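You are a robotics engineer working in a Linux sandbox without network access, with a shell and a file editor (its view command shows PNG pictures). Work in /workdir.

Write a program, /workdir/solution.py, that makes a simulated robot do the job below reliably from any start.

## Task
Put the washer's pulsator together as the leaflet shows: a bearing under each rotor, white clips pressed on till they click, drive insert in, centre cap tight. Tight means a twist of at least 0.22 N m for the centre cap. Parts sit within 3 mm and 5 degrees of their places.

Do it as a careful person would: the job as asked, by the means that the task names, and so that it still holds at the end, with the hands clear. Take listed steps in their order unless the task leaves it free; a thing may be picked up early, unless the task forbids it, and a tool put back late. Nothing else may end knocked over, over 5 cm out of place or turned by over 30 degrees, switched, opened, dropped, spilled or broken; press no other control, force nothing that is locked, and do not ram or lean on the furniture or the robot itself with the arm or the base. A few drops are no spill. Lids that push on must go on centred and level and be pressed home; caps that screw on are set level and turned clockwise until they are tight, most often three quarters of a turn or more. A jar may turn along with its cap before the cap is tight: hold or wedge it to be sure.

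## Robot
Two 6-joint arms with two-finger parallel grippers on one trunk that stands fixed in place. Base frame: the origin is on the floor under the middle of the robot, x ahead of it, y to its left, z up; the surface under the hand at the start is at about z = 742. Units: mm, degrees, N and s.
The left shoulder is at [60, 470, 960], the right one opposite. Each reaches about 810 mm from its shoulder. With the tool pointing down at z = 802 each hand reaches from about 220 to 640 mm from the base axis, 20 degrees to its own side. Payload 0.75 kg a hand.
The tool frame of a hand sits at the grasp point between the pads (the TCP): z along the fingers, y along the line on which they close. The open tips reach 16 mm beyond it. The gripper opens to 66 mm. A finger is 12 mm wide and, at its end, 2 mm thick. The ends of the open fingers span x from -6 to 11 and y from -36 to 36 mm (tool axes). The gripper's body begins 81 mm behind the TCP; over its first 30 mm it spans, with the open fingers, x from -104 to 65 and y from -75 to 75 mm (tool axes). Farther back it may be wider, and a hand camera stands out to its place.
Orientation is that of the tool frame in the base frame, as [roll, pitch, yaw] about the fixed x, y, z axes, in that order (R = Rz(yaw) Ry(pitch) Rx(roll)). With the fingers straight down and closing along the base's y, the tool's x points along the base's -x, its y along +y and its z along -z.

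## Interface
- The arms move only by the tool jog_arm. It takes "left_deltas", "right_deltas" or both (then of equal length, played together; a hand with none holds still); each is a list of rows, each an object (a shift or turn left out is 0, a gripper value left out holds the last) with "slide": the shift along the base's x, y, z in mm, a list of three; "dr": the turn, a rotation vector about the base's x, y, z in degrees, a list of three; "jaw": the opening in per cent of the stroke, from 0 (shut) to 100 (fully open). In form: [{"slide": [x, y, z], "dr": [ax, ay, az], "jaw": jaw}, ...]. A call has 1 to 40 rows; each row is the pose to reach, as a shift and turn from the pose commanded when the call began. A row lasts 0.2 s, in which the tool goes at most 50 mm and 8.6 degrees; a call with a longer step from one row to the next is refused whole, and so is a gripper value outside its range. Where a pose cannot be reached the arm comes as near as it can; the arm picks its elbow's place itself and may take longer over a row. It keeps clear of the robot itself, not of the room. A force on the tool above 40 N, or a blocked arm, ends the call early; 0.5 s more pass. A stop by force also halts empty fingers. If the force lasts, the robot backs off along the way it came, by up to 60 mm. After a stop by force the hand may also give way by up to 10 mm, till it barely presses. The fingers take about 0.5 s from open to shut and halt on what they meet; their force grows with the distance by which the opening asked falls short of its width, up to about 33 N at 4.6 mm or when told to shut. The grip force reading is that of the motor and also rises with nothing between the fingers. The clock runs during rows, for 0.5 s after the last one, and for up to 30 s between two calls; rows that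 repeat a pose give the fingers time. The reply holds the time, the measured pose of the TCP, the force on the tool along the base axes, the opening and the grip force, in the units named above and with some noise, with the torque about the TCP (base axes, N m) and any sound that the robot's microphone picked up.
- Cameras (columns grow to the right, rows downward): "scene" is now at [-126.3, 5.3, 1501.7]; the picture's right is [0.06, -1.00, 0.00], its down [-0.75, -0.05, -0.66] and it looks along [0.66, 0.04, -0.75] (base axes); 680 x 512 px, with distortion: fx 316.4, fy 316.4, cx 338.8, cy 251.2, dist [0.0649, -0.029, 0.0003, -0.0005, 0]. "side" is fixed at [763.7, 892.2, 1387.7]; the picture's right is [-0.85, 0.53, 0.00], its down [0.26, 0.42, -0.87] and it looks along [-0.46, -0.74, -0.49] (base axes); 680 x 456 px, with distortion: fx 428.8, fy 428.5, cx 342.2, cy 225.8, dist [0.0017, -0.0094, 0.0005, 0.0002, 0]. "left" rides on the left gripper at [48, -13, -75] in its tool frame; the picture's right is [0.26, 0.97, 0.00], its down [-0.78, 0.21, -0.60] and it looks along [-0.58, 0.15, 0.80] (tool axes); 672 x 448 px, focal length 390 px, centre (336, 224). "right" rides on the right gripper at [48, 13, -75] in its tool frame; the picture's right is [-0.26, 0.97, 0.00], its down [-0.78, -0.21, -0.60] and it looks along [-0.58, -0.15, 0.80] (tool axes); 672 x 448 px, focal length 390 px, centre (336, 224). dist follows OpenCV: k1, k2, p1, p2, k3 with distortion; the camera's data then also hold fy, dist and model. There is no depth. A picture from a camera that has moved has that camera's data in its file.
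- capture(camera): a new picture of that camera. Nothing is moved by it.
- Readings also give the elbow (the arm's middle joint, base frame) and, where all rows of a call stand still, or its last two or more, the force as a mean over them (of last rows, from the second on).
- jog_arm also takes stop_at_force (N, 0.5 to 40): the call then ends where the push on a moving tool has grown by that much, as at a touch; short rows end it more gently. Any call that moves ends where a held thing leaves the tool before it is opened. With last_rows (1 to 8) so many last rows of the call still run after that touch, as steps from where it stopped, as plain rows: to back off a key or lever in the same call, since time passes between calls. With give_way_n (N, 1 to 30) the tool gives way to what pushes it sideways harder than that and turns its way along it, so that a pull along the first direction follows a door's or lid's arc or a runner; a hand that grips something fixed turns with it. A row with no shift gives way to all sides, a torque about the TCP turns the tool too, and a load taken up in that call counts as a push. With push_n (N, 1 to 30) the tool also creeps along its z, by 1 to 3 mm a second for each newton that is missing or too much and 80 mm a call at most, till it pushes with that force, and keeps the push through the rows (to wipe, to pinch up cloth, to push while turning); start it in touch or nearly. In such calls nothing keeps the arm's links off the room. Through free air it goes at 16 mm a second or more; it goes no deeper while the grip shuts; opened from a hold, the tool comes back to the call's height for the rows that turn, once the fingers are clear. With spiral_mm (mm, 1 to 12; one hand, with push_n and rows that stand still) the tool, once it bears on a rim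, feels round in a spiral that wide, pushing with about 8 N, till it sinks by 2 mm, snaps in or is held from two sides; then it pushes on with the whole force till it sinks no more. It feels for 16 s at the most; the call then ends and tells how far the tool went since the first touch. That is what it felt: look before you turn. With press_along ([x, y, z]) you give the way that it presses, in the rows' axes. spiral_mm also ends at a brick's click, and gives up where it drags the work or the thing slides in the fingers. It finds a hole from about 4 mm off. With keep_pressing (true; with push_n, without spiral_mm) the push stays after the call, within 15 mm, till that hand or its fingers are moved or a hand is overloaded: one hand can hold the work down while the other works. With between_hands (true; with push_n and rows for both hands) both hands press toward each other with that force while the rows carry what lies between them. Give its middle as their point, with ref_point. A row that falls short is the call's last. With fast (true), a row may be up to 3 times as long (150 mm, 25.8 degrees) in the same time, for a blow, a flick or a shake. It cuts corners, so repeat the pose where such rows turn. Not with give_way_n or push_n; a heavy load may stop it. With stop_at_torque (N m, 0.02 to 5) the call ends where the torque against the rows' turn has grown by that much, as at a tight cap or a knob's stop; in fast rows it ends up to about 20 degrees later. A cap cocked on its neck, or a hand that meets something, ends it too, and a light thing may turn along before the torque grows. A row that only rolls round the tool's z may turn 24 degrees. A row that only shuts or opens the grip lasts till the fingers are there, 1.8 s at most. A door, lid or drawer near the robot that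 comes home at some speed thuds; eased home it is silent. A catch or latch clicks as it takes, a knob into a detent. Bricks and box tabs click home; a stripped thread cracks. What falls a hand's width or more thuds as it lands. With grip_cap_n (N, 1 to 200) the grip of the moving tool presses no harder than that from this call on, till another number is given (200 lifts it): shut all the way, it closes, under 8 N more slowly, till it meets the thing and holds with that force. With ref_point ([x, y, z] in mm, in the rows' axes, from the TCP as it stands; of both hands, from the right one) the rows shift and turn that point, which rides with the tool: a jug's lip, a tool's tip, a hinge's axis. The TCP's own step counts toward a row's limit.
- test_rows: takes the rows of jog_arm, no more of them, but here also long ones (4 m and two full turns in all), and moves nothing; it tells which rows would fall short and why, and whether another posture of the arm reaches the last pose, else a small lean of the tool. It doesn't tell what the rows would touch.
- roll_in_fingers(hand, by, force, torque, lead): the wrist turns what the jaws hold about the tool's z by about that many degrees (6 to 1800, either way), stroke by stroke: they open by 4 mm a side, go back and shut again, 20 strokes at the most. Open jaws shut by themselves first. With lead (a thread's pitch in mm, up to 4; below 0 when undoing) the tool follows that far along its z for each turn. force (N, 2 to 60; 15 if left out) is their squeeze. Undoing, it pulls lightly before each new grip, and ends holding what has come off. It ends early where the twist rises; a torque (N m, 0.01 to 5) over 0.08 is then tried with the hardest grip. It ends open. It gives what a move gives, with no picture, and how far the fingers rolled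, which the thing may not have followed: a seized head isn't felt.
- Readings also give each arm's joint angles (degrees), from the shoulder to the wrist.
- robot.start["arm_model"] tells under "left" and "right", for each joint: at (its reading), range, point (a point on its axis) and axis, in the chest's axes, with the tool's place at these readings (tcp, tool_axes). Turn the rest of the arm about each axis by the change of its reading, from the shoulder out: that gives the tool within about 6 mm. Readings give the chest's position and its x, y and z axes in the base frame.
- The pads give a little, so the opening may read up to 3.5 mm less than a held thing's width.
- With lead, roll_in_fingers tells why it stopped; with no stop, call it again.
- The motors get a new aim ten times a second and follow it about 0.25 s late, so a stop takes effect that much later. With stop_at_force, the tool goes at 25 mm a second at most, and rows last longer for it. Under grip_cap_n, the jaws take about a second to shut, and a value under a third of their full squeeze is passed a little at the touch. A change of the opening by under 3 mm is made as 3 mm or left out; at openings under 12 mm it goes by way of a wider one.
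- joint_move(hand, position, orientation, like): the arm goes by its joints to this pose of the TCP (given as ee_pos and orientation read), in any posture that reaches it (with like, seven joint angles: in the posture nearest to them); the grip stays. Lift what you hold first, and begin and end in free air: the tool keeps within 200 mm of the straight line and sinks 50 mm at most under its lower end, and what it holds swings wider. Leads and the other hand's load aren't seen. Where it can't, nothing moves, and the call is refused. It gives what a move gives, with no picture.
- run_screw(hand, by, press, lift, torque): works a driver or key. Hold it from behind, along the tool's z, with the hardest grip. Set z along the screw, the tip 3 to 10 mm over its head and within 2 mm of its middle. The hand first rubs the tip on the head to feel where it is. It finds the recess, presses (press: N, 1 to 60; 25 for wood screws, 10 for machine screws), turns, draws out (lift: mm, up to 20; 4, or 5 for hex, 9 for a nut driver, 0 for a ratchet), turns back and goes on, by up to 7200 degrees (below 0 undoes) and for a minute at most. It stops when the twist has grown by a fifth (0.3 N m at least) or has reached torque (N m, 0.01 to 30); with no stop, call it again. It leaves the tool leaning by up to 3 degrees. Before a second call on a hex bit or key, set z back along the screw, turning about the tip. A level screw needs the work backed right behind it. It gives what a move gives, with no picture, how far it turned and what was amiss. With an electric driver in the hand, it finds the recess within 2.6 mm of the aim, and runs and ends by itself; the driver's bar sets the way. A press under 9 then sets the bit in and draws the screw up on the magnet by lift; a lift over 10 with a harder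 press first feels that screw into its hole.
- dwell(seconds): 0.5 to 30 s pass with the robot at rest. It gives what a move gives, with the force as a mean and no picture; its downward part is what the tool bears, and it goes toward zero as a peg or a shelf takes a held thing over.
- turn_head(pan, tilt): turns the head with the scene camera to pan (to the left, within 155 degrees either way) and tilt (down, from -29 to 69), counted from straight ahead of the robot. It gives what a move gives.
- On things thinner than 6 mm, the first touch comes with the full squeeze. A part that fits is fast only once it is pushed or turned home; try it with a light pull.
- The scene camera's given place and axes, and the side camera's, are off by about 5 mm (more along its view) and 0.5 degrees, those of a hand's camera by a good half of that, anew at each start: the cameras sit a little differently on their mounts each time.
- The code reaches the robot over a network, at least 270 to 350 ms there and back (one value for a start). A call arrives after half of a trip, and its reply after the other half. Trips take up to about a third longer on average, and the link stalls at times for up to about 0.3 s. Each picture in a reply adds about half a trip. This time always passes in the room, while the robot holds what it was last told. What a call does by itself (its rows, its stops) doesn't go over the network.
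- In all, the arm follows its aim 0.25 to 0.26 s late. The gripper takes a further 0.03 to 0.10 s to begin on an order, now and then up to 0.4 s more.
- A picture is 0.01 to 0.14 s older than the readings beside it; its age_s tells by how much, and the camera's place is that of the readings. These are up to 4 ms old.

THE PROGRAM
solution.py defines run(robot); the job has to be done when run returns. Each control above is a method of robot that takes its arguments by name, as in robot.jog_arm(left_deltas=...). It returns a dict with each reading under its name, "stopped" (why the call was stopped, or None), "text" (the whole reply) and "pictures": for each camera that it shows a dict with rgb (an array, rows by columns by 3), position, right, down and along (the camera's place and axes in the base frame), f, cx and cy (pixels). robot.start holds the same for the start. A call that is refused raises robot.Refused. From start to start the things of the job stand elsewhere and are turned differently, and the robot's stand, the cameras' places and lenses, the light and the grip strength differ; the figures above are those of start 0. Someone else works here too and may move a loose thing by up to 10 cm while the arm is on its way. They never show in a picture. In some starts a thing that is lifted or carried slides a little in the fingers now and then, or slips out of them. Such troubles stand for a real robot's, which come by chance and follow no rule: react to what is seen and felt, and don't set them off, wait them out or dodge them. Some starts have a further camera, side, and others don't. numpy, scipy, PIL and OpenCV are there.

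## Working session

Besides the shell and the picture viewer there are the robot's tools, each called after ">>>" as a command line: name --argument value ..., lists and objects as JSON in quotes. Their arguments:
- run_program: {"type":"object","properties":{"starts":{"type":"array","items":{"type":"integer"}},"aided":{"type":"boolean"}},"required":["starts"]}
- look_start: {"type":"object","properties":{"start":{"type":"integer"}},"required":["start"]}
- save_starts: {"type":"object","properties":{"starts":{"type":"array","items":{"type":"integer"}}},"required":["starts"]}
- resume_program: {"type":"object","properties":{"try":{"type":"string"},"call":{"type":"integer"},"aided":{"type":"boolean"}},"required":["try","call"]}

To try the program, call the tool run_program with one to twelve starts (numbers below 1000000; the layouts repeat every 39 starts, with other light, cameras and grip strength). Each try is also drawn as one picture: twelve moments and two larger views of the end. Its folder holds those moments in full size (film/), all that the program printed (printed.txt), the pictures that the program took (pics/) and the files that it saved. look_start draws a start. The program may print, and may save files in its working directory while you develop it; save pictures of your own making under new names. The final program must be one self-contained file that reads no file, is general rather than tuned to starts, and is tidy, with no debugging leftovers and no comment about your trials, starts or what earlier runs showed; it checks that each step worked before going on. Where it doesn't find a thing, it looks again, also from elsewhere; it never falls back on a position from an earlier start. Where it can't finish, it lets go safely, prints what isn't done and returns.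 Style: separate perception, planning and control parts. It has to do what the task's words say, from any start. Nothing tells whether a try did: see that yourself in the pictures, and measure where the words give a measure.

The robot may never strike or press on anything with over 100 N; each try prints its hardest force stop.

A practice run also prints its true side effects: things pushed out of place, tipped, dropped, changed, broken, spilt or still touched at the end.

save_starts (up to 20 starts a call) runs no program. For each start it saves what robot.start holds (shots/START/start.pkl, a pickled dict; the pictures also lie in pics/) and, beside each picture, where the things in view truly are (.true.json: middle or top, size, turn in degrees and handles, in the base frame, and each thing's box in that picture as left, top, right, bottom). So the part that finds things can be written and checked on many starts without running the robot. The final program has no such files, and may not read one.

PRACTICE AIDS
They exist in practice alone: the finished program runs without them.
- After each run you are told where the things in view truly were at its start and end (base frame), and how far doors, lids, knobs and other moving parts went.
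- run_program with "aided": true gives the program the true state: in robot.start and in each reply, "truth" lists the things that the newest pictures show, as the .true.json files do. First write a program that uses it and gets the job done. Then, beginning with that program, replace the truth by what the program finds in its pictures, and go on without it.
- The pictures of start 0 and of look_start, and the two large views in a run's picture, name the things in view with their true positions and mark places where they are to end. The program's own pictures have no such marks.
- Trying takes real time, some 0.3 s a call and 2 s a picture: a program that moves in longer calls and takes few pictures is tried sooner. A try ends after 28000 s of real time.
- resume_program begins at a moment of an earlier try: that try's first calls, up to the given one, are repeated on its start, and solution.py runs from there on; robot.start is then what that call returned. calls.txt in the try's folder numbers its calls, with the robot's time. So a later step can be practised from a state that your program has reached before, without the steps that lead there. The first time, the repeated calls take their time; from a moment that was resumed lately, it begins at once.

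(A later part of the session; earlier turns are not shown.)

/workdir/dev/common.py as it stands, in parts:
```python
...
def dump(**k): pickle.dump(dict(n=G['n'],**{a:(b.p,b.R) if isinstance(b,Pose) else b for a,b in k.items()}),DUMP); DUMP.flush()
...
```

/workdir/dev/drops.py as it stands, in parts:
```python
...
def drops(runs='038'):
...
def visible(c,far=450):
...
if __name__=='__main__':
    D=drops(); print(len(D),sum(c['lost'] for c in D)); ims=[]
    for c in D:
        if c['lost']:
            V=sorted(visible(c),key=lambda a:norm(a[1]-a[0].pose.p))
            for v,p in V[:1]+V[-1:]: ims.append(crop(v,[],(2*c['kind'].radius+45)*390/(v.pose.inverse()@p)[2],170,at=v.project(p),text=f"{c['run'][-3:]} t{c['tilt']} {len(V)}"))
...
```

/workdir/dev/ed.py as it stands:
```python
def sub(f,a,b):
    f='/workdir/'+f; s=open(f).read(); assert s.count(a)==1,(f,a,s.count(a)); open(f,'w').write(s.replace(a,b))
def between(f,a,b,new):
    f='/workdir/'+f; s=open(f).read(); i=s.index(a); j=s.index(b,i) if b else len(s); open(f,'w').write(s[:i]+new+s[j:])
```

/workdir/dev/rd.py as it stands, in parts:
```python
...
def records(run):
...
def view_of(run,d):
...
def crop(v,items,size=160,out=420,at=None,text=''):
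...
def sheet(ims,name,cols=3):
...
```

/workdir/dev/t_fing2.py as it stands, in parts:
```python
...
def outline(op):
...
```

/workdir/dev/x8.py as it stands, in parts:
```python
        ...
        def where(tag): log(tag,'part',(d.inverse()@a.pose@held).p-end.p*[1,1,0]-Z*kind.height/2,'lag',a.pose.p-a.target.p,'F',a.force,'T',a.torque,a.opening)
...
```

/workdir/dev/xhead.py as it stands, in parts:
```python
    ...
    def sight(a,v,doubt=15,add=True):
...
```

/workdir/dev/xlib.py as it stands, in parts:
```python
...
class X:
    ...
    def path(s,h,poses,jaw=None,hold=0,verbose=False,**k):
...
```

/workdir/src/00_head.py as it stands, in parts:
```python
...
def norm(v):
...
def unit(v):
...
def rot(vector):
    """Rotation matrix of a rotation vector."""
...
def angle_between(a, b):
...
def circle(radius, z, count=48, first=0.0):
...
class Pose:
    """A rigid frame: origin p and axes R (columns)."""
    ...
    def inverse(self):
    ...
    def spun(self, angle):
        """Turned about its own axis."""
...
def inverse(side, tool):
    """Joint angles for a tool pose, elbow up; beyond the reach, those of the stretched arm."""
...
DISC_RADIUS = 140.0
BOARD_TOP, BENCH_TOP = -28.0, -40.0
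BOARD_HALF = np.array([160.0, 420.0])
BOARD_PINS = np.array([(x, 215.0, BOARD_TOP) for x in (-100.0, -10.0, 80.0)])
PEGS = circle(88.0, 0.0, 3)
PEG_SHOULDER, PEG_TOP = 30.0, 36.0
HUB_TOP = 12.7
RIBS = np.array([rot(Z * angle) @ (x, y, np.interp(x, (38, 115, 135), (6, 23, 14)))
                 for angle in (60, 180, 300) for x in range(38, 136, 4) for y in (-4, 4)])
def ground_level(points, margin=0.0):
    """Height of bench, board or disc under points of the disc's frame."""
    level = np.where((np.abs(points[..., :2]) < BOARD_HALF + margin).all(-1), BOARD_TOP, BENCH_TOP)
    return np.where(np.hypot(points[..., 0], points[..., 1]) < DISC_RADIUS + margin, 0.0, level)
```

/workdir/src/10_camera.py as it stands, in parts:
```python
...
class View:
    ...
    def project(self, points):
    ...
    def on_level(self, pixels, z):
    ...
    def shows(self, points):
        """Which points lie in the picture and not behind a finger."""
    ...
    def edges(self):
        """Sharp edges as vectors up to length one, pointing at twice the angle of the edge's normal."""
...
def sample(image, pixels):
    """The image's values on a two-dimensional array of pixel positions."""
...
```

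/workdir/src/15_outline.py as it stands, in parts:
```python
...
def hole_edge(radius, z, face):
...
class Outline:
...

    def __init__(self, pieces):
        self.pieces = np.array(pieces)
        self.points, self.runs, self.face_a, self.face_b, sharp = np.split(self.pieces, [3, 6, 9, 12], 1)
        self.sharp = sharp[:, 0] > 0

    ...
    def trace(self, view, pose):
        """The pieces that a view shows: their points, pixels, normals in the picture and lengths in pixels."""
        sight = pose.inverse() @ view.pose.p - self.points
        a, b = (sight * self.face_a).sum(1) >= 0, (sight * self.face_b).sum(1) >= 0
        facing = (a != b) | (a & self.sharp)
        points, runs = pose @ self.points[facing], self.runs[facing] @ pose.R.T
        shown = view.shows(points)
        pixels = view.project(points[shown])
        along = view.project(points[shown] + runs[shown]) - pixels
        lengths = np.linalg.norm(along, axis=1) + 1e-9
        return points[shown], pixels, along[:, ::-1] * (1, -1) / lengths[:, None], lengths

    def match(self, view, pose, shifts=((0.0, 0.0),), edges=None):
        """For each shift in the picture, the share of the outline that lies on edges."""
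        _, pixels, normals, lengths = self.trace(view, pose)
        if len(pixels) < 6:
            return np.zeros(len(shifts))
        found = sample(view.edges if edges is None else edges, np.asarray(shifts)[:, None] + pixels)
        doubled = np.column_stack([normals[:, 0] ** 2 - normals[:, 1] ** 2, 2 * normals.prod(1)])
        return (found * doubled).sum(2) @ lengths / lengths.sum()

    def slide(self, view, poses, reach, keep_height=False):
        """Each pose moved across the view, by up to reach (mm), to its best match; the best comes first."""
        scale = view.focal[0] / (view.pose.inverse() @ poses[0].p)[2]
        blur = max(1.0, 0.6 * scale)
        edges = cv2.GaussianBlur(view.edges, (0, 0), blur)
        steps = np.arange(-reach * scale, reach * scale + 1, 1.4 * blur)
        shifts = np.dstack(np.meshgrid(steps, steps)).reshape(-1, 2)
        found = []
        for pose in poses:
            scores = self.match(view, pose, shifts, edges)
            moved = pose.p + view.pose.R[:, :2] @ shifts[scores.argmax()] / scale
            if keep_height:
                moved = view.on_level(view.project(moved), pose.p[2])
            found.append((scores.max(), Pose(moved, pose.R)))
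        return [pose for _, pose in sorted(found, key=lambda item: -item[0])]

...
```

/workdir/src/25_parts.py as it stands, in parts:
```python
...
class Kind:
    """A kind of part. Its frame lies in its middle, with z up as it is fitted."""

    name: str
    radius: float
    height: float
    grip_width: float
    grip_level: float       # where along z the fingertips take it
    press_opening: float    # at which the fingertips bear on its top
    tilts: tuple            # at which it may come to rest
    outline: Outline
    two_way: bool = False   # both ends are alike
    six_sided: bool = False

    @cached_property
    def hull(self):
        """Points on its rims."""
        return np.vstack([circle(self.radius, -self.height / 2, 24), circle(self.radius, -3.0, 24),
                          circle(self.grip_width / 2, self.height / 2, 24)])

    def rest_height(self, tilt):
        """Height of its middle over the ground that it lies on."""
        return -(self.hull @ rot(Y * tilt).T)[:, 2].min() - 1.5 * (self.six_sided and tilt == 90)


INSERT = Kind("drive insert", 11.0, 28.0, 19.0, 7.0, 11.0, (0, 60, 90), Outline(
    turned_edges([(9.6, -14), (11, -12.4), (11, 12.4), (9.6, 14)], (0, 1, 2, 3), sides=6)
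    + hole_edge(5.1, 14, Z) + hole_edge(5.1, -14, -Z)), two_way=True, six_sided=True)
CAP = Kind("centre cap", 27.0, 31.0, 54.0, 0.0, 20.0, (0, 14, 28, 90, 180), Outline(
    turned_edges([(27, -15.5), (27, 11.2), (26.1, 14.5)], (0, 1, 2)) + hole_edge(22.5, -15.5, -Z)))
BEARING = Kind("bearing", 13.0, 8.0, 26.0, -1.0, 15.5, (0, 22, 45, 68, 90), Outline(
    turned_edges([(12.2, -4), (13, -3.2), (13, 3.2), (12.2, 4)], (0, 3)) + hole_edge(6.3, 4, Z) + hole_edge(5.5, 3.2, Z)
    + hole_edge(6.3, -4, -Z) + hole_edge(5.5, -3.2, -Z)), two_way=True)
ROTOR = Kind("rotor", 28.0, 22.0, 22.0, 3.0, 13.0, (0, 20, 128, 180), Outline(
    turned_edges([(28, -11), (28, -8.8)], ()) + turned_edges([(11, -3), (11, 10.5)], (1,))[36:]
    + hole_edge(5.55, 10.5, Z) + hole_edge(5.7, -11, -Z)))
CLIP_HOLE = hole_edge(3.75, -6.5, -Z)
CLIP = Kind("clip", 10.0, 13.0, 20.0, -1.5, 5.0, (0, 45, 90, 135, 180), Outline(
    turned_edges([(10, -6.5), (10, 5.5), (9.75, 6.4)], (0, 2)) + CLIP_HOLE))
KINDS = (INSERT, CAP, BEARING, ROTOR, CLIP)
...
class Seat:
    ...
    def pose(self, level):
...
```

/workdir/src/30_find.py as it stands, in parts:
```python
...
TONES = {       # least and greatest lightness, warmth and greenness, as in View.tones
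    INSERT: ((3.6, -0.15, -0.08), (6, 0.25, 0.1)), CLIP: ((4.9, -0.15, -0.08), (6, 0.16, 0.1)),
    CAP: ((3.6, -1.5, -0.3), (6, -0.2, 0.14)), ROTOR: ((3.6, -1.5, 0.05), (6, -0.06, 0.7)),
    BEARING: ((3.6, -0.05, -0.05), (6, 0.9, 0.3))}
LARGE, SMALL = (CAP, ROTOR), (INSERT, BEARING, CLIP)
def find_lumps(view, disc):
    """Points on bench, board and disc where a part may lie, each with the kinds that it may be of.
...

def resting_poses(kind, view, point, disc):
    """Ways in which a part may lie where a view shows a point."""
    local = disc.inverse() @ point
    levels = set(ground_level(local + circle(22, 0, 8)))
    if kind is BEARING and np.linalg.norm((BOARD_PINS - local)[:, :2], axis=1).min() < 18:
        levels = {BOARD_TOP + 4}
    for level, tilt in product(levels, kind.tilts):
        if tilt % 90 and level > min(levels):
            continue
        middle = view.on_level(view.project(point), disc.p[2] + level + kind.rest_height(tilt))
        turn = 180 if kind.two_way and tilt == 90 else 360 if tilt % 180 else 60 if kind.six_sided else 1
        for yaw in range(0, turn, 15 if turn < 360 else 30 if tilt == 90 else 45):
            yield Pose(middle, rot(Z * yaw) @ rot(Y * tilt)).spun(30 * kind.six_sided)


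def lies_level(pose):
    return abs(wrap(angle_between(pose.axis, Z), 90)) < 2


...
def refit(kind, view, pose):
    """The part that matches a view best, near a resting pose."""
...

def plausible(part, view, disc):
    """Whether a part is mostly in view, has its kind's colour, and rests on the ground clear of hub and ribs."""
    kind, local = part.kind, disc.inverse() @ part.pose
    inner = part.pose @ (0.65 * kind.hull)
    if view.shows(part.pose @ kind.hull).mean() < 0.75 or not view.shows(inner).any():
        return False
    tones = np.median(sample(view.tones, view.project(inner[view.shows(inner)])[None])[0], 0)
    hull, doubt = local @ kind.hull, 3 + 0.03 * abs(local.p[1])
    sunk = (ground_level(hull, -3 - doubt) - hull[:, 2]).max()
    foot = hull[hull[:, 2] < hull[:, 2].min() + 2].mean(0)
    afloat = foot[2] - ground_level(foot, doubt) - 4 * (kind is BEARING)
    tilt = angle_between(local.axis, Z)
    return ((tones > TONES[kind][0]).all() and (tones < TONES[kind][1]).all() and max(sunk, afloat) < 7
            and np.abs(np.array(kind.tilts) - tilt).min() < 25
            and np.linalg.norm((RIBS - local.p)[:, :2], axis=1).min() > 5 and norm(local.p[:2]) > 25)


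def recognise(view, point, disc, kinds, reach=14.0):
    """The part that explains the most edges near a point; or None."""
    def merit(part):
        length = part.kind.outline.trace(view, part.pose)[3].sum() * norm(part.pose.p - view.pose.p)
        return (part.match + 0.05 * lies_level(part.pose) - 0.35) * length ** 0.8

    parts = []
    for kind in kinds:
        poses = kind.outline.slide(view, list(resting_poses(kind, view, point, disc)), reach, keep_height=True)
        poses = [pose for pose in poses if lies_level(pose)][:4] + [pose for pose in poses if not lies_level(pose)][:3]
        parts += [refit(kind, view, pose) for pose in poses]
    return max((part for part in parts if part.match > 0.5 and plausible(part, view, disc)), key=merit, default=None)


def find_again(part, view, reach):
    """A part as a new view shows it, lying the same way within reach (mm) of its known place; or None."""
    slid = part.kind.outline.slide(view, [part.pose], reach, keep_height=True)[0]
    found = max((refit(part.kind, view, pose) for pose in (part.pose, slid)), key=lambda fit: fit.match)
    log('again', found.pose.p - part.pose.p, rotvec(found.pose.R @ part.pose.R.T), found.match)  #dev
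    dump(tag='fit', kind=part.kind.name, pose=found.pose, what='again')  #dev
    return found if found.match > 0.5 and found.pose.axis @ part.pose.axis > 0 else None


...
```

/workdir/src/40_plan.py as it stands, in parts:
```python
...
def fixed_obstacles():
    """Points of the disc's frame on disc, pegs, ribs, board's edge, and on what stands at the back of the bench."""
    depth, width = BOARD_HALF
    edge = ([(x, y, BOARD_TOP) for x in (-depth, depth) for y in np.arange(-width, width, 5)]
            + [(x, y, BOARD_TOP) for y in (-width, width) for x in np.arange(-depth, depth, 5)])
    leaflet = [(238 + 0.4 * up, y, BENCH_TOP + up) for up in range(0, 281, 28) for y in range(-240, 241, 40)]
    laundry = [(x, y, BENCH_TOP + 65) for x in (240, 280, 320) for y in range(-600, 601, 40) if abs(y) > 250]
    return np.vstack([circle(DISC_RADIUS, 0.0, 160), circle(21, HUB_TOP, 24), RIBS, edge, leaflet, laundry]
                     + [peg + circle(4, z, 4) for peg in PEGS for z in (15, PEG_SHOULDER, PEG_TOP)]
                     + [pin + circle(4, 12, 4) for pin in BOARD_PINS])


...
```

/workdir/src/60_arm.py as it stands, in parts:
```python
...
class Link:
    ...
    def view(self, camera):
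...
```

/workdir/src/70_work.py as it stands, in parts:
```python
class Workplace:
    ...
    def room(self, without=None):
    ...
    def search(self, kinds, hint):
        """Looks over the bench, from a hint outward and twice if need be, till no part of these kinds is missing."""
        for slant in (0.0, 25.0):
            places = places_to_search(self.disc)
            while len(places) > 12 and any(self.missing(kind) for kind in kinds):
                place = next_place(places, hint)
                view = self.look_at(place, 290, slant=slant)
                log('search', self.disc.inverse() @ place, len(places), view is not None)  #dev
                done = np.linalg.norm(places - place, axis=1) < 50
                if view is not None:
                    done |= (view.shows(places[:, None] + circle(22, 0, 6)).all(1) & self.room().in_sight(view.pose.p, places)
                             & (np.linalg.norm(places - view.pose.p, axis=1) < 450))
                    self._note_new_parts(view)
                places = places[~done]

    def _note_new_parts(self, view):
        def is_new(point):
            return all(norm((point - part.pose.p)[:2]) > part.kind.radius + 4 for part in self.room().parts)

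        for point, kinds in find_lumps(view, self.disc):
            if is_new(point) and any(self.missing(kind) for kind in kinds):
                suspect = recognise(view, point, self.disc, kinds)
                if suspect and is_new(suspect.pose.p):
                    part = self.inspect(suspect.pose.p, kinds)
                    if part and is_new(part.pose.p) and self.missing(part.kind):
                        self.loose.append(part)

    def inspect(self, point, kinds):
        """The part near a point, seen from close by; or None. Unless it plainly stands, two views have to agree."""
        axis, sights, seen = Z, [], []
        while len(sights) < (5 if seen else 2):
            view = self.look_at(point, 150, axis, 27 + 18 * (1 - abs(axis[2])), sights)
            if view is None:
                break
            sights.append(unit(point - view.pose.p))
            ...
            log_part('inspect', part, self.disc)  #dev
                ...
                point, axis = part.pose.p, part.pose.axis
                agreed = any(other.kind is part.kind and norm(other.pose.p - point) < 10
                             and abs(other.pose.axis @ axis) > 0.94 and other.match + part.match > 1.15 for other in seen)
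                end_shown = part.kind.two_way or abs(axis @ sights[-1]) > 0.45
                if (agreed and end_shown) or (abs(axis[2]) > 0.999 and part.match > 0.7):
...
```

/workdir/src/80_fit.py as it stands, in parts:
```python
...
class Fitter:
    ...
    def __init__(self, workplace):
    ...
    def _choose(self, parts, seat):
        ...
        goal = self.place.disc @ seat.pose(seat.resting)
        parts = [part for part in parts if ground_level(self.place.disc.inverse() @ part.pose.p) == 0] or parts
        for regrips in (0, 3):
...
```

View /workdir/tmp/a.png

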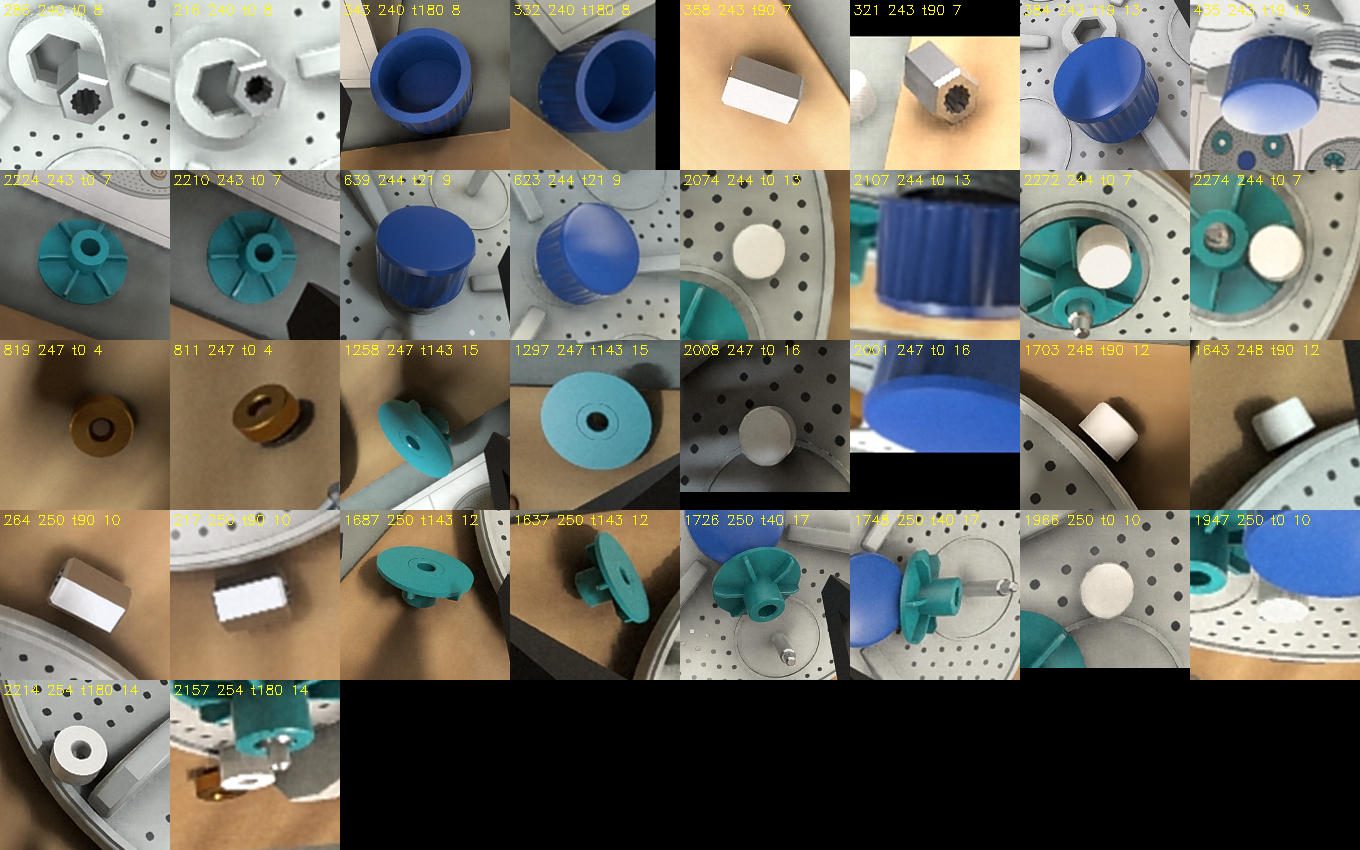

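```bash
cd /workdir/dev && cp -r ../src ../dev/src_038 && cat > t_drop.py <<'E'
"""Recognition on the drop data: t_drop.py [pos] [neg]"""
from drops import *
import collections,multiprocessing as mp,time
cv2.setNumThreads(1)
def hidden(v,p,kind):
    for t in v.truth or []:
        if t['name'] in('centre cap','small rotor') and norm(t['centre']-p)>8:
            d=np.array(t['centre'])-v.pose.p; u=unit(p-v.pose.p)
            if d@u<norm(p-v.pose.p) and norm(np.cross(d,u))<(30 if t['name']=='centre cap' else 14)+kind.radius*.5: return True
def pos(c):
    V=[(v,p) for v,p in visible(c,400) if angle_between(p-v.pose.p,-Z)<52 and not hidden(v,p,c['kind'])]; k=c['kind']; kinds=LARGE if k in LARGE else SMALL; out=[]
    for far in (1,0):
        for v,p in [a for a in V if (norm(a[1]-a[0].pose.p)>220)==far][:3]:
            l=min((q for q,ks in find_lumps(v,v.disc) if ks is kinds),key=lambda q:norm(v.project(q)-v.project(p)),default=None)
            lump=l is not None and norm(v.project(l)-v.project(p))*norm(p-v.pose.p)/390<16
            r=recognise(v,l if lump and far else p+(4,-3,0),v.disc,kinds)
            t=r and angle_between(r.pose.axis,Z); fold=lambda t:min(t,180-t) if k.two_way or (far and k is CLIP) else t
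            ok=bool(r and r.kind is k and abs(fold(t)-fold(c['tilt']))<13 and norm(r.pose.p-p)<10)
            im=None if (r and lump if far else ok) else crop(v,[(r.kind,r.pose)] if r else [],(2*k.radius+30)*390/(v.pose.inverse()@p)[2],150,at=v.project(p),text=f"{c['run'][-2:]} {'LF'[1-far] if not lump else ''} {r.match if r else 0:.2f}")
            out.append((k.name,far,lump,bool(r),ok,im,r and (r.match,getattr(r,'extra',0)),c['run'],v.n))
    return out
def negs():
    out=[]; rng=np.random.default_rng(0)
    for d in sorted(glob.glob('/workdir/runs/038_*')):
        run=os.path.basename(d); L={r['n']:r for r in records(run) if r['tag']=='look' and r['n']<2300}; T=open(d+'/log.txt').read().split('\n')
        for key in (' search ',' inspect '):
            ns=[int(l.split()[0]) for l in T if key in l]; ns=[n for n in ns if n in L]
            if len(ns)>20: out+=[(run,key,L[n]) for n in rng.choice(ns,8,replace=False)]
    return out
def neg(a):
    run,key,r=a; v=view_of(run,r); out=[]; true=[np.array(t['centre']) for t in v.truth if t['name'] in('centre cap','small rotor','rotor bearing','rotor clip','drive insert')]
    off=lambda q,m:all(norm(np.cross(t-v.pose.p,unit(q-v.pose.p)))>m for t in true)
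    n=0
    for q,ks in find_lumps(v,v.disc):
        if off(q,30):
            n+=1; x=recognise(v,q,v.disc,ks)
            if x and off(x.pose.p,22): out.append((x.kind.name,norm(x.pose.p-v.pose.p),x.match,getattr(x,'extra',0),crop(v,[(x.kind,x.pose)],(2*x.kind.radius+30)*390/(v.pose.inverse()@x.pose.p)[2],150,text=f"{x.kind.name[-4:]} {x.match:.2f} {getattr(x,'extra',0):.2f}")))
    return n,out
if __name__=='__main__':
    t0=time.time()
    with mp.Pool(2) as pool:
        if 'pos' in sys.argv:
            R=sum(pool.map(pos,drops(),1),[]); pickle.dump(R,open('/workdir/tmp/pos.pkl','wb'))
            for k in KINDS:
                f=[r for r in R if r[0]==k.name and r[1]]; c=[r for r in R if r[0]==k.name and not r[1]]
                print(k.name,'far',len(f),'lump',sum(r[2] for r in f),'suspect',sum(r[2] and r[3] for r in f),'| close',len(c),'any',sum(r[3] for r in c),'ok',sum(r[4] for r in c),np.percentile([r[6] for r in c if r[4]],[0,10,50],axis=0).T.ravel())
            sheet([r[5] for r in R if r[5] is not None][:45],'a',9)
        if 'neg' in sys.argv:
            N=pool.map(neg,negs(),1); F=sum((o for _,o in N),[])
            print('views',len(N),'lumps',sum(n for n,_ in N),'false',collections.Counter((f[0],'far' if f[1]>220 else 'close') for f in F))
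            if F: sheet([f[4] for f in sorted(F,key=lambda f:-f[2])][:27],'b',9)
    print(round(time.time()-t0),'s')
E
python3 - <<'E'
from ed import *
sub('src/15_outline.py','''    def __init__(self, pieces):
        self.pieces = np.array(pieces)
''','''    def __init__(self, pieces, plate=None):
        """plate: radius and z of a round plate that hides the edges behind it."""
        self.pieces, self.plate = np.array(pieces), plate
''')
sub('src/15_outline.py','''        facing = (a != b) | (a & self.sharp)
''','''        facing = (a != b) | (a & self.sharp)
        if self.plate:
            share = (self.plate[1] - self.points[:, 2:]) / (sight[:, 2:] + 1e-9)
            facing &= (share[:, 0] <= 0) | (np.linalg.norm((self.points + share * sight)[:, :2], axis=1) > self.plate[0])
''')
between('src/15_outline.py','    def match(self','    def slide(self','''    def _scores(self, view, pose, shifts, edges):
        """How well each piece lies on an edge for each shift in the picture; its doubled normal; and its length."""
        _, pixels, normals, lengths = self.trace(view, pose)
        if len(pixels) < 6:
            return np.zeros((len(shifts), 1)), np.zeros((1, 2)), np.ones(1)
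        doubled = np.column_stack([normals[:, 0] ** 2 - normals[:, 1] ** 2, 2 * normals.prod(1)])
        return (sample(edges, np.asarray(shifts)[:, None] + pixels) * doubled).sum(2), doubled, lengths

    def match(self, view, pose, shifts=((0.0, 0.0),), edges=None):
        """For each shift in the picture, the share of the outline that lies on edges."""
        scores, _, lengths = self._scores(view, pose, shifts, view.edges if edges is None else edges)
        return scores @ lengths / lengths.sum()

    def weakest_match(self, view, pose):
        """The match of the pieces that run one way, for the worst way; straight edges alone leave it low."""
        scores, doubled, lengths = self._scores(view, pose, [(0.0, 0.0)], view.edges)
        weights = lengths * np.maximum(circle(1, 0, 8)[:, :2] @ doubled.T, 1e-3)
        return float((weights @ scores[0] / weights.sum(1)).min())

''')
sub('src/25_parts.py','(0, 22, 45, 68, 90)','(0, 22, 45, 90)')
sub('src/25_parts.py','(0, 20, 128, 180)','(0, 20, 40, 143, 180)')
sub('src/25_parts.py','hole_edge(5.7, -11, -Z)))','hole_edge(5.7, -11, -Z), plate=(26, -10)))')
sub('src/00_head.py','''    """Height of bench, board or disc under points of the disc's frame."""
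    level = np.where((np.abs(points[..., :2]) < BOARD_HALF + margin).all(-1), BOARD_TOP, BENCH_TOP)
    return np.where(np.hypot(points[..., 0], points[..., 1]) < DISC_RADIUS + margin, 0.0, level)''','''    """Height of bench, board, disc or hub under points of the disc's frame."""
    radius = np.hypot(points[..., 0], points[..., 1]) - margin
    level = np.where((np.abs(points[..., :2]) < BOARD_HALF + margin).all(-1), BOARD_TOP, BENCH_TOP)
    return np.where(radius < DISC_RADIUS, HUB_TOP * (radius < HUB_RADIUS), level)''')
sub('src/00_head.py','HUB_TOP = 12.7','HUB_RADIUS, HUB_TOP = 21.0, 12.7')
sub('src/40_plan.py','circle(21, HUB_TOP, 24)','circle(HUB_RADIUS, HUB_TOP, 24)')
sub('src/80_fit.py','part.pose.p) == 0] or parts','part.pose.p) >= 0] or parts')
E
cat > t_gate.py <<'E'
"""Gate values of the best right fit (no gates) for true parts."""
from t_drop import *
def one(c):
    V=[(v,p) for v,p in visible(c,400) if angle_between(p-v.pose.p,-Z)<52 and not hidden(v,p,c['kind'])]; k=c['kind']; out=[]
    for far in (1,0):
        for v,p in [a for a in V if (norm(a[1]-a[0].pose.p)>220)==far][:3]:
            poses=k.outline.slide(v,list(resting_poses(k,v,p,v.disc)),10,keep_height=True)
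            poses=[q for q in poses if lies_level(q)][:4]+[q for q in poses if not lies_level(q)][:3]
            r=max((refit(k,v,q) for q in poses),key=lambda r:r.match+.05*lies_level(r.pose)); t=angle_between(r.pose.axis,Z); fold=lambda t:min(t,180-t)
            ok=abs(fold(t)-fold(c['tilt']))<13 and norm(r.pose.p-p)<10
            inner=r.pose@(0.65*k.hull); tones=np.median(sample(v.tones,v.project(inner)[None])[0],0)
            out.append((KINDS.index(k),far,ok,r.match,k.outline.weakest_match(v,r.pose),*tones))
    return out
with mp.Pool(2) as pool: R=np.array(sum(pool.map(one,drops(),1),[]))
for i,k in enumerate(KINDS):
    for far in (1,0):
        s=R[(R[:,0]==i)&(R[:,1]==far)]; g=s[s[:,2]>0]
        print(k.name,far,len(g),'/',len(s),'match',np.percentile(g[:,3],[0,10,50]),'weak',np.percentile(g[:,4],[0,10,50]),'tones',g[:,5:].min(0),g[:,5:].max(0))
E
time python3 t_gate.py
```

```text
multiprocessing.pool.RemoteTraceback: 
"""
Traceback (most recent call last):
  File "/workdir/dev/t_gate.py", line 12, in one
    out.append((KINDS.index(k),far,ok,r.match,k.outline.weakest_match(v,r.pose),*tones))
                ~~~~~~~~~~~^^^
ValueError: tuple.index(x): x not in tuple
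"""

The above exception was the direct cause of the following exception:

Traceback (most recent call last):
  File "/workdir/dev/t_gate.py", line 14, in <module>
    with mp.Pool(2) as pool: R=np.array(sum(pool.map(one,drops(),1),[]))
                                            ~~~~~~~~^^^^^^^^^^^^^^^
ValueError: tuple.index(x): x not in tuple

real	0m9.246s
user	0m14.002s
sys	0m1.405s
```

```bash
cd /workdir/dev && cmp ../solution.py solution_037.py && python3 - <<'E'
from ed import *
sub('dev/t_drop.py','def pos(c):\n','D=drops()\ndef pos(i):\n    c=D[i]\n')
sub('dev/t_drop.py','pool.map(pos,drops(),1)','pool.map(pos,range(len(D)),1)')
sub('dev/t_gate.py','def one(c):\n','def one(i):\n    c=D[i]\n')
sub('dev/t_gate.py','pool.map(one,drops(),1)','pool.map(one,range(len(D)),1)')
E
export OMP_NUM_THREADS=1 OPENBLAS_NUM_THREADS=1; time python3 t_gate.py 2>&1 | tail -12
```

```text
drive insert 1 14 / 14 match [0.56 0.59 0.69] weak [0.3  0.31 0.53] tones [ 4.98 -0.05 -0.02] [5.54 0.09 0.03]
drive insert 0 26 / 26 match [0.61 0.69 0.77] weak [0.44 0.54 0.64] tones [ 4.51 -0.05 -0.01] [5.58 0.15 0.03]
centre cap 1 9 / 11 match [0.45 0.67 0.9 ] weak [0.29 0.57 0.83] tones [ 4.57 -0.52 -0.09] [ 4.92 -0.36 -0.04]
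centre cap 0 12 / 12 match [0.34 0.61 0.9 ] weak [0.28 0.49 0.88] tones [ 3.92 -0.59 -0.1 ] [ 5.09 -0.29 -0.04]
bearing 1 8 / 8 match [0.89 0.89 0.96] weak [0.85 0.85 0.94] tones [4.71 0.44 0.15] [5.34 0.58 0.21]
bearing 0 10 / 10 match [0.68 0.68 0.87] weak [0.6  0.62 0.82] tones [4.13 0.03 0.05] [5.6  0.56 0.2 ]
rotor 1 23 / 25 match [0.58 0.82 0.89] weak [0.43 0.66 0.85] tones [ 4.41 -0.61  0.18] [ 5.23 -0.17  0.43]
rotor 0 37 / 40 match [0.66 0.78 0.86] weak [0.4  0.65 0.82] tones [ 4.2  -0.61  0.16] [ 5.09 -0.17  0.45]
clip 1 28 / 28 match [0.41 0.69 0.88] weak [0.25 0.5  0.77] tones [ 5.24 -0.02 -0.01] [5.63 0.07 0.04]
clip 0 50 / 50 match [0.63 0.71 0.85] weak [0.5  0.57 0.73] tones [ 4.87 -0.02 -0.01] [5.63 0.13 0.03]
real	0m19.520s
user	0m32.618s
sys	0m2.266s
```

```bash
cd /workdir/dev && export OMP_NUM_THREADS=1 OPENBLAS_NUM_THREADS=1; python3 - <<'E'
from ed import *
s=open('t_drop.py').read().replace("getattr(r,'extra',0)","r.kind.outline.weakest_match(v,r.pose)").replace("getattr(x,'extra',0)","x.kind.outline.weakest_match(v,x.pose)"); open('t_drop.py','w').write(s)
between('src/30_find.py','    tilt = angle_between(local.axis, Z)\n    return ((tones','\n\n\ndef recognise','''    on_rib = kind in SMALL and np.linalg.norm((RIBS - local.p)[:, :2], axis=1).min() < 5
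    return (tones > TONES[kind][0]).all() and (tones < TONES[kind][1]).all() and max(sunk, afloat) < 7 and not on_rib''')
sub('src/30_find.py','''    """Whether a part is mostly in view, has its kind's colour, and rests on the ground clear of hub and ribs."""''','''    """Whether a part is mostly in view, has its kind's colour, and rests on the ground."""''')
sub('src/30_find.py','CLIP: ((4.9,','CLIP: ((4.6,')
E
python3 t_drop.py pos neg 2>&1 | tail
```

```text
drive insert far 14 lump 13 suspect 13 | close 26 any 26 ok 26 [0.62 0.69 0.77 0.44 0.54 0.64]
centre cap far 11 lump 11 suspect 9 | close 12 any 12 ok 12 [0.56 0.73 0.9  0.49 0.67 0.88]
bearing far 8 lump 8 suspect 8 | close 10 any 10 ok 10 [0.68 0.68 0.87 0.6  0.62 0.82]
rotor far 25 lump 24 suspect 23 | close 40 any 40 ok 38 [0.54 0.72 0.86 0.31 0.58 0.82]
clip far 28 lump 27 suspect 27 | close 50 any 50 ok 50 [0.63 0.72 0.85 0.5  0.57 0.73]
views 160 lumps 988 false Counter({('bearing', 'far'): 384, ('bearing', 'close'): 69, ('clip', 'far'): 16, ('clip', 'close'): 4, ('drive insert', 'far'): 3})
247 s
```

View /workdir/tmp/a.png

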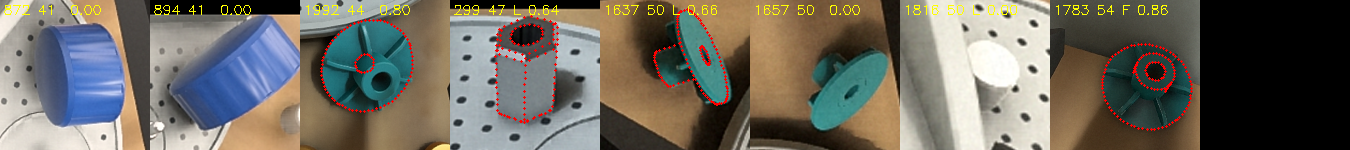

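View /workdir/tmp/b.png

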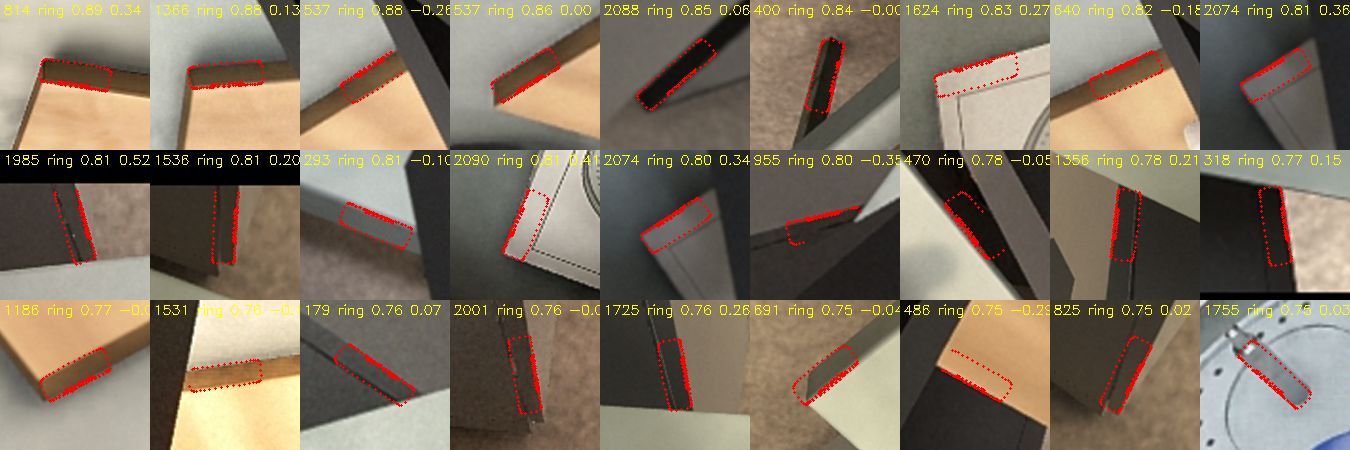

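```bash
cd /workdir/dev && export OMP_NUM_THREADS=1 OPENBLAS_NUM_THREADS=1; python3 - <<'E'
from ed import *
between('src/30_find.py','def resting_poses','def lies_level','''def perch(kind, local):
    """How far over the ground a part may sit at a point of the disc's frame: on a pin's collar, or on a fitted part."""
    def near(places, distance):
        return np.linalg.norm((places - local)[:, :2], axis=1).min() < distance

    return 4.0 * (kind is BEARING and near(BOARD_PINS, 18)) + 10.0 * (kind in (ROTOR, CLIP) and near(PEGS, 30))


def resting_poses(kind, tilt, view, point, disc):
    """Ways in which a part may lie at a tilt where a view shows a point."""
    local = disc.inverse() @ point
    levels = {*ground_level(local + circle(22, 0, 8)), ground_level(local) + perch(kind, local)}
    turn = 180 if kind.two_way and tilt == 90 else 360 if tilt % 180 else 60 if kind.six_sided else 1
    for level in [min(levels)] if tilt % 90 and tilt not in kind.halfway else levels:
        middle = view.on_level(view.project(point), disc.p[2] + level + kind.rest_height(tilt))
        for yaw in range(0, turn, 15 if turn < 360 else 30):
            yield Pose(middle, rot(Z * yaw) @ rot(Y * tilt)).spun(30 * kind.six_sided)


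''')
between('src/30_find.py','def plausible','def find_again','''def looks_right(part, view):
    """Whether a part is mostly in view, is outlined all round and has its kind's colour; a bearing must show its face."""
    kind, pose = part.kind, part.pose
    inner = pose @ (0.65 * kind.hull)
    if part.match < 0.5 or view.shows(pose @ kind.hull).mean() < 0.75 or not view.shows(inner).any():
        return False
    tones = np.median(sample(view.tones, view.project(inner[view.shows(inner)])[None])[0], 0)
    edge_on = kind is BEARING and abs(pose.axis @ unit(pose.p - view.pose.p)) < 0.4
    return ((tones > TONES[kind][0]).all() and (tones < TONES[kind][1]).all() and not edge_on
            and kind.outline.weakest_match(view, pose) > 0.28)


def is_at_rest(part, disc):
    """Whether a part lies on what is under it."""
    local = disc.inverse() @ part.pose
    hull, doubt = local @ part.kind.hull, 3 + 0.03 * abs(local.p[1])
    sunk = (ground_level(hull, -3 - doubt) - hull[:, 2]).max()
    foot = hull[hull[:, 2] < hull[:, 2].min() + 2].mean(0)
    afloat = foot[2] - ground_level(foot, doubt) - perch(part.kind, local.p)
    in_rib = part.kind in SMALL and np.linalg.norm((RIBS - local.p)[:, :2], axis=1).min() < 5
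    return max(sunk, afloat) < 7 and not in_rib


def recognise(view, point, disc, kinds):
    """The part that explains the most edges near a point; or None."""
    def merit(part):
        length = part.kind.outline.trace(view, part.pose)[3].sum() * norm(part.pose.p - view.pose.p)
        return (part.match + 0.05 * lies_level(part.pose) - 0.35) * length ** 0.8

    parts = []
    for kind in kinds:
        for tilt in kind.tilts:
            poses = list(resting_poses(kind, tilt, view, point, disc))
            poses = kind.outline.slide(view, poses, max(14.0, 0.85 * kind.radius), keep_height=True)
            parts += [refit(kind, view, pose) for pose in poses[:2 if tilt % 90 else 3]]
    return max((part for part in parts if looks_right(part, view) and is_at_rest(part, disc)), key=merit, default=None)


''')
sub('src/25_parts.py','''    six_sided: bool = False
''','''    six_sided: bool = False
    halfway: tuple = (90,)  # tilts at which it is let go while it is being turned over
''')
sub('src/25_parts.py','plate=(26, -10)))','plate=(26, -10)), halfway=(143, 55))')
sub('src/25_parts.py','(0, 60, 90), Outline','(0, 30, 60, 90), Outline')
sub('src/25_parts.py','(0, 14, 28, 90, 180)','(0, 14, 28, 90, 160, 180)')
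sub('src/70_work.py','''        def is_new(point):
            return all(norm((point - part.pose.p)[:2]) > part.kind.radius + 4 for part in self.room().parts)
''','''        def is_new(point):
            return all(norm((point - part.pose.p)[:2]) > part.kind.radius + 4
                       for part in self.room().parts if part.kind in kinds)
''')
sub('src/70_work.py','''                agreed = any(other.kind is part.kind and norm(other.pose.p - point) < 10
                             and abs(other.pose.axis @ axis) > 0.94 and other.match + part.match > 1.15 for other in seen)
''','''                agreed = any(same_sighting(part, other) for other in seen)
''')
sub('src/30_find.py','def find_again(','''def same_sighting(part, other):
    """Whether two views clearly show the same part lying the same way."""
    alike = part.pose.axis @ other.pose.axis
    return (other.kind is part.kind and norm(other.pose.p - part.pose.p) < 10 and other.match + part.match > 1.15
            and (abs(alike) if part.kind in SMALL else alike) > 0.94)


def find_again(''')
E
python3 t_drop.py pos neg 2>&1 | tail; python3 -c "
import cv2,numpy as np
cv2.imwrite('../tmp/c.png',np.vstack([cv2.imread('../tmp/a.png'),cv2.imread('../tmp/b.png')[:300]]))"
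```

```text
drive insert far 14 lump 13 suspect 13 | close 26 any 26 ok 26 [0.62 0.68 0.77 0.44 0.54 0.64]
centre cap far 11 lump 11 suspect 9 | close 12 any 12 ok 10 [0.72 0.74 0.92 0.67 0.67 0.9 ]
bearing far 8 lump 8 suspect 8 | close 10 any 10 ok 10 [0.68 0.68 0.87 0.6  0.62 0.82]
rotor far 25 lump 24 suspect 24 | close 40 any 40 ok 39 [0.62 0.77 0.86 0.37 0.62 0.82]
clip far 28 lump 27 suspect 27 | close 50 any 50 ok 50 [0.63 0.72 0.86 0.5  0.57 0.75]
views 160 lumps 988 false Counter({('clip', 'far'): 22, ('clip', 'close'): 5, ('drive insert', 'far'): 4, ('bearing', 'far'): 2, ('drive insert', 'close'): 1})
372 s
```

View /workdir/tmp/c.png

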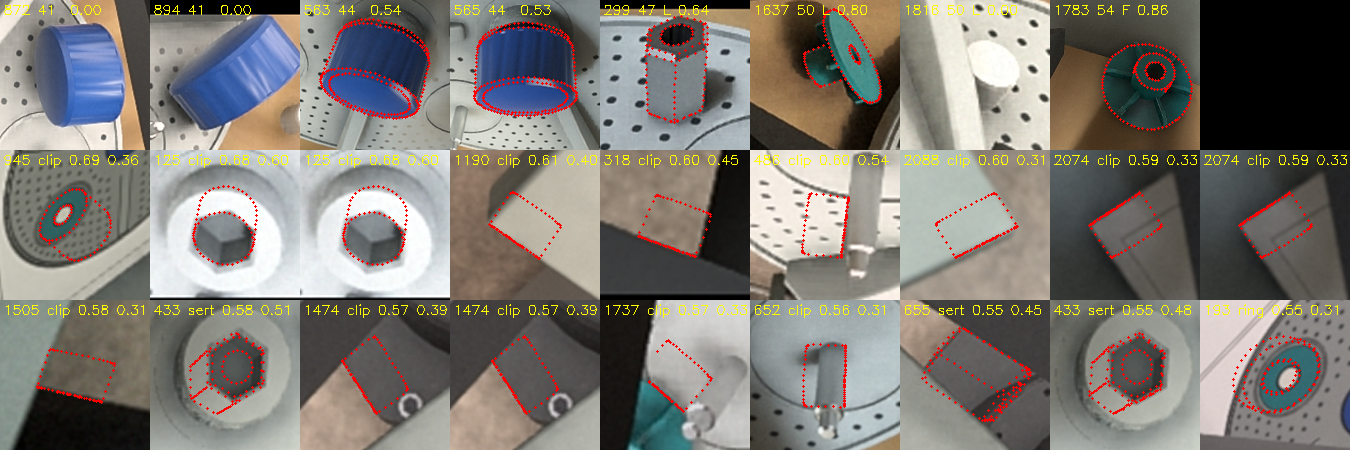

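```bash
cd /workdir/dev && export OMP_NUM_THREADS=1 OPENBLAS_NUM_THREADS=1; python3 - <<'E'
from ed import *
sub('src/30_find.py','CLIP: ((4.6,','CLIP: ((4.75,')
sub('src/70_work.py','self._note_new_parts(view)','self._note_new_parts(view, hub_too=slant > 0)')
between('src/70_work.py','    def _note_new_parts','        for point, kinds in find_lumps','''    def _note_new_parts(self, view, hub_too):
        """Inspects what looks like a missing part; the hub, whose socket looks like a small one, only if asked."""
        def is_new(point):
            known = [(part.pose.p, part.kind.radius) for part in self.room().parts if part.kind in kinds]
            if kinds is SMALL and not hub_too:
                known.append((self.disc.p, HUB_RADIUS))
            return all(norm((point - middle)[:2]) > radius + 4 for middle, radius in known)

''')
E
cat > t_one.py <<'E'
from drops import *
D=drops()
for a in sys.argv[1:]:
    s,n=a.split(':')
    for c in D:
        for r in c['looks']:
            if c['run'].endswith(s) and r['n']==int(n):
                v=view_of(c['run'],r); k=c['kind']; p=v.disc@c['p']; print(a,c['p'],c['tilt']); F=[]
                for tilt in k.tilts:
                    F+=[refit(k,v,q) for q in k.outline.slide(v,list(resting_poses(k,tilt,v,p,v.disc)),max(14,.85*k.radius),True)[:3]]
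                for f in sorted(F,key=lambda f:-f.match)[:3]: print('  ',v.disc.inverse()@f.pose.p,round(angle_between(f.pose.axis,Z)),round(f.match,2),round(k.outline.weakest_match(v,f.pose),2),looks_right(f,v),is_at_rest(f,v.disc))
E
python3 t_one.py 241:872 241:894 244:563 244:565 250:1637
```

```text
241:872 [   8. -107.   26.] 90
   [   9.03 -108.54   25.82] 90 0.52 0.46 True True
   [  10.33 -108.81   26.16] 29 0.46 0.42 False True
   [  10.85 -107.81   25.66] 27 0.45 0.38 False True
241:894 [   8. -107.   26.] 90
   [   7.62 -112.59   26.37] 90 0.46 0.29 False True
   [   7.64 -110.37   27.02] 90 0.43 0.32 False True
   [   8.61 -103.95   26.74] 34 0.39 0.21 False True
244:563 [  3. -10.  23.] 21
   [  5.56 -11.19  20.08] 17 0.57 0.47 True True
   [ 1.62 -7.61 22.69] 161 0.54 0.44 True True
   [ 1.34 -7.27 23.04] 161 0.54 0.39 True True
244:565 [  3. -10.  23.] 21
   [ 2.72 -7.19 24.01] 161 0.55 0.51 True True
   [ 2.56 -7.13 24.09] 162 0.5 0.35 True True
   [ 1.9  -1.87  9.91] 0 0.41 0.33 False True
250:1637 [112. 145. -11.] 143
   [118.68 138.09 -12.1 ] 143 0.8 0.56 True True
   [118.57 137.53 -12.75] 143 0.71 0.47 True True
   [127.74 150.45 -13.11] 144 0.35 -0.09 False True
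```

```bash
cd /workdir/dev && export OMP_NUM_THREADS=1 OPENBLAS_NUM_THREADS=1; python3 - <<'E'
from ed import *
sub('src/30_find.py','range(0, turn, 15 if turn < 360 else 30)','range(0, turn, 15 if turn < 360 or kind is CAP else 30)')
sub('src/25_parts.py','(0, 14, 28, 90, 160, 180)','(0, 12, 21, 30, 90, 165, 180)')
E
python3 t_one.py 241:872 241:894 244:563 244:565; grep -n "def free_spots" -A10 ../src/40_plan.py | head -3; for s in 245 247 254; do grep -B30 -m1 "rotor did not stay" ../runs/038_start$s/log.txt | grep -E "==|gap|inspect|miss" | tail -7 | sed -E 's/ +/ /g' | cut -c1-150; done
```

```text
241:872 [   8. -107.   26.] 90
   [   9.26 -106.92   25.16] 90 0.74 0.66 True True
   [   8.75 -108.65   25.39] 90 0.52 0.45 True True
   [  10.6  -107.9    25.83] 28 0.44 0.37 False True
241:894 [   8. -107.   26.] 90
   [   9.54 -108.27   27.32] 90 0.66 0.59 True True
   [   8.9  -109.24   27.57] 90 0.56 0.48 True True
   [   7.62 -112.59   26.37] 90 0.46 0.29 False True
244:563 [  3. -10.  23.] 21
   [ 3.22 -9.9  23.31] 21 0.79 0.76 True True
   [ 3.13 -9.74 23.48] 21 0.78 0.76 True True
   [ 1.62 -7.54 22.7 ] 161 0.54 0.46 True True
244:565 [  3. -10.  23.] 21
   [  3.   -10.13  24.56] 21 0.79 0.69 True True
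   [  3.01 -10.11  24.6 ] 21 0.79 0.68 True True
   [ 2.69 -7.4  23.82] 162 0.52 0.45 True True
167:def free_spots(room, kind, tilt):
168-    """Poses on the board, well away from other things, in which a part can be set down at that tilt."""
169-    others = [(room.disc.p, DISC_RADIUS - 15)] + [(pin, 12.0) for pin in room.disc @ BOARD_PINS]
1842 == right rotor left 35 9.72 False 5731.6
1850 grasp miss [ 0.61 -0.94 -0.31]
1851 gap 54.8
1853 hand [-0.34 0.37 0.22] 0.76 free [-0.19 0.3 -0.03] [-0.09 0.19 -0.18] 0.77 gap 54.8 (array([ 0.9, -1.5, 1.6]), 143)
1856 hand [-0.27 -0.3 0.32] 0.73 free [-0.41 -0.25 0.62] [ 0. -0. -0.08] 0.72 gap 54.8 (array([ 3.1, -2.1, 2.6]), 89)
1869 inspect None
1871 inspect None
1364 == left rotor right 35 10.09 False 3911.4
1373 grasp miss [-0.27 -0.11 0.44]
1374 gap 53.9
1376 hand [-1.45 0.14 0.5 ] 0.69 free [-1.75 0.04 0.85] [ 0.11 -0.84 -0. ] 0.72 gap 53.9 (array([-4.3, 0.5, 2. ]), 180)
1378 hand [ 0.04 0.01 -0.02] 0.77 free [-0.23 -0.13 0.47] [-0.09 -0.52 0.16] 0.76 gap 53.9 (array([-5.6, -1.7, 0.4]), 90)
1391 inspect None
1393 inspect None
1847 == right rotor right 35 10.05 False 5356.7
1856 grasp miss [ 0.41 -0.29 -0.6 ]
1857 gap 54.9
1859 hand [ 0.55 0.12 -0.16] 0.8 free [0.09 0.02 0.68] [-0.05 -0.62 0.18] 0.83 gap 54.9 (array([0.4, 2.3, 0.4]), 180)
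1861 hand [-0.04 -0.03 0.38] 0.79 free [-0.4 -0.11 1.12] [ 0.06 -0.27 0.09] 0.79 gap 54.9 (array([-0.6, 2.3, 1.4]), 90)
1874 inspect None
1876 inspect None
```

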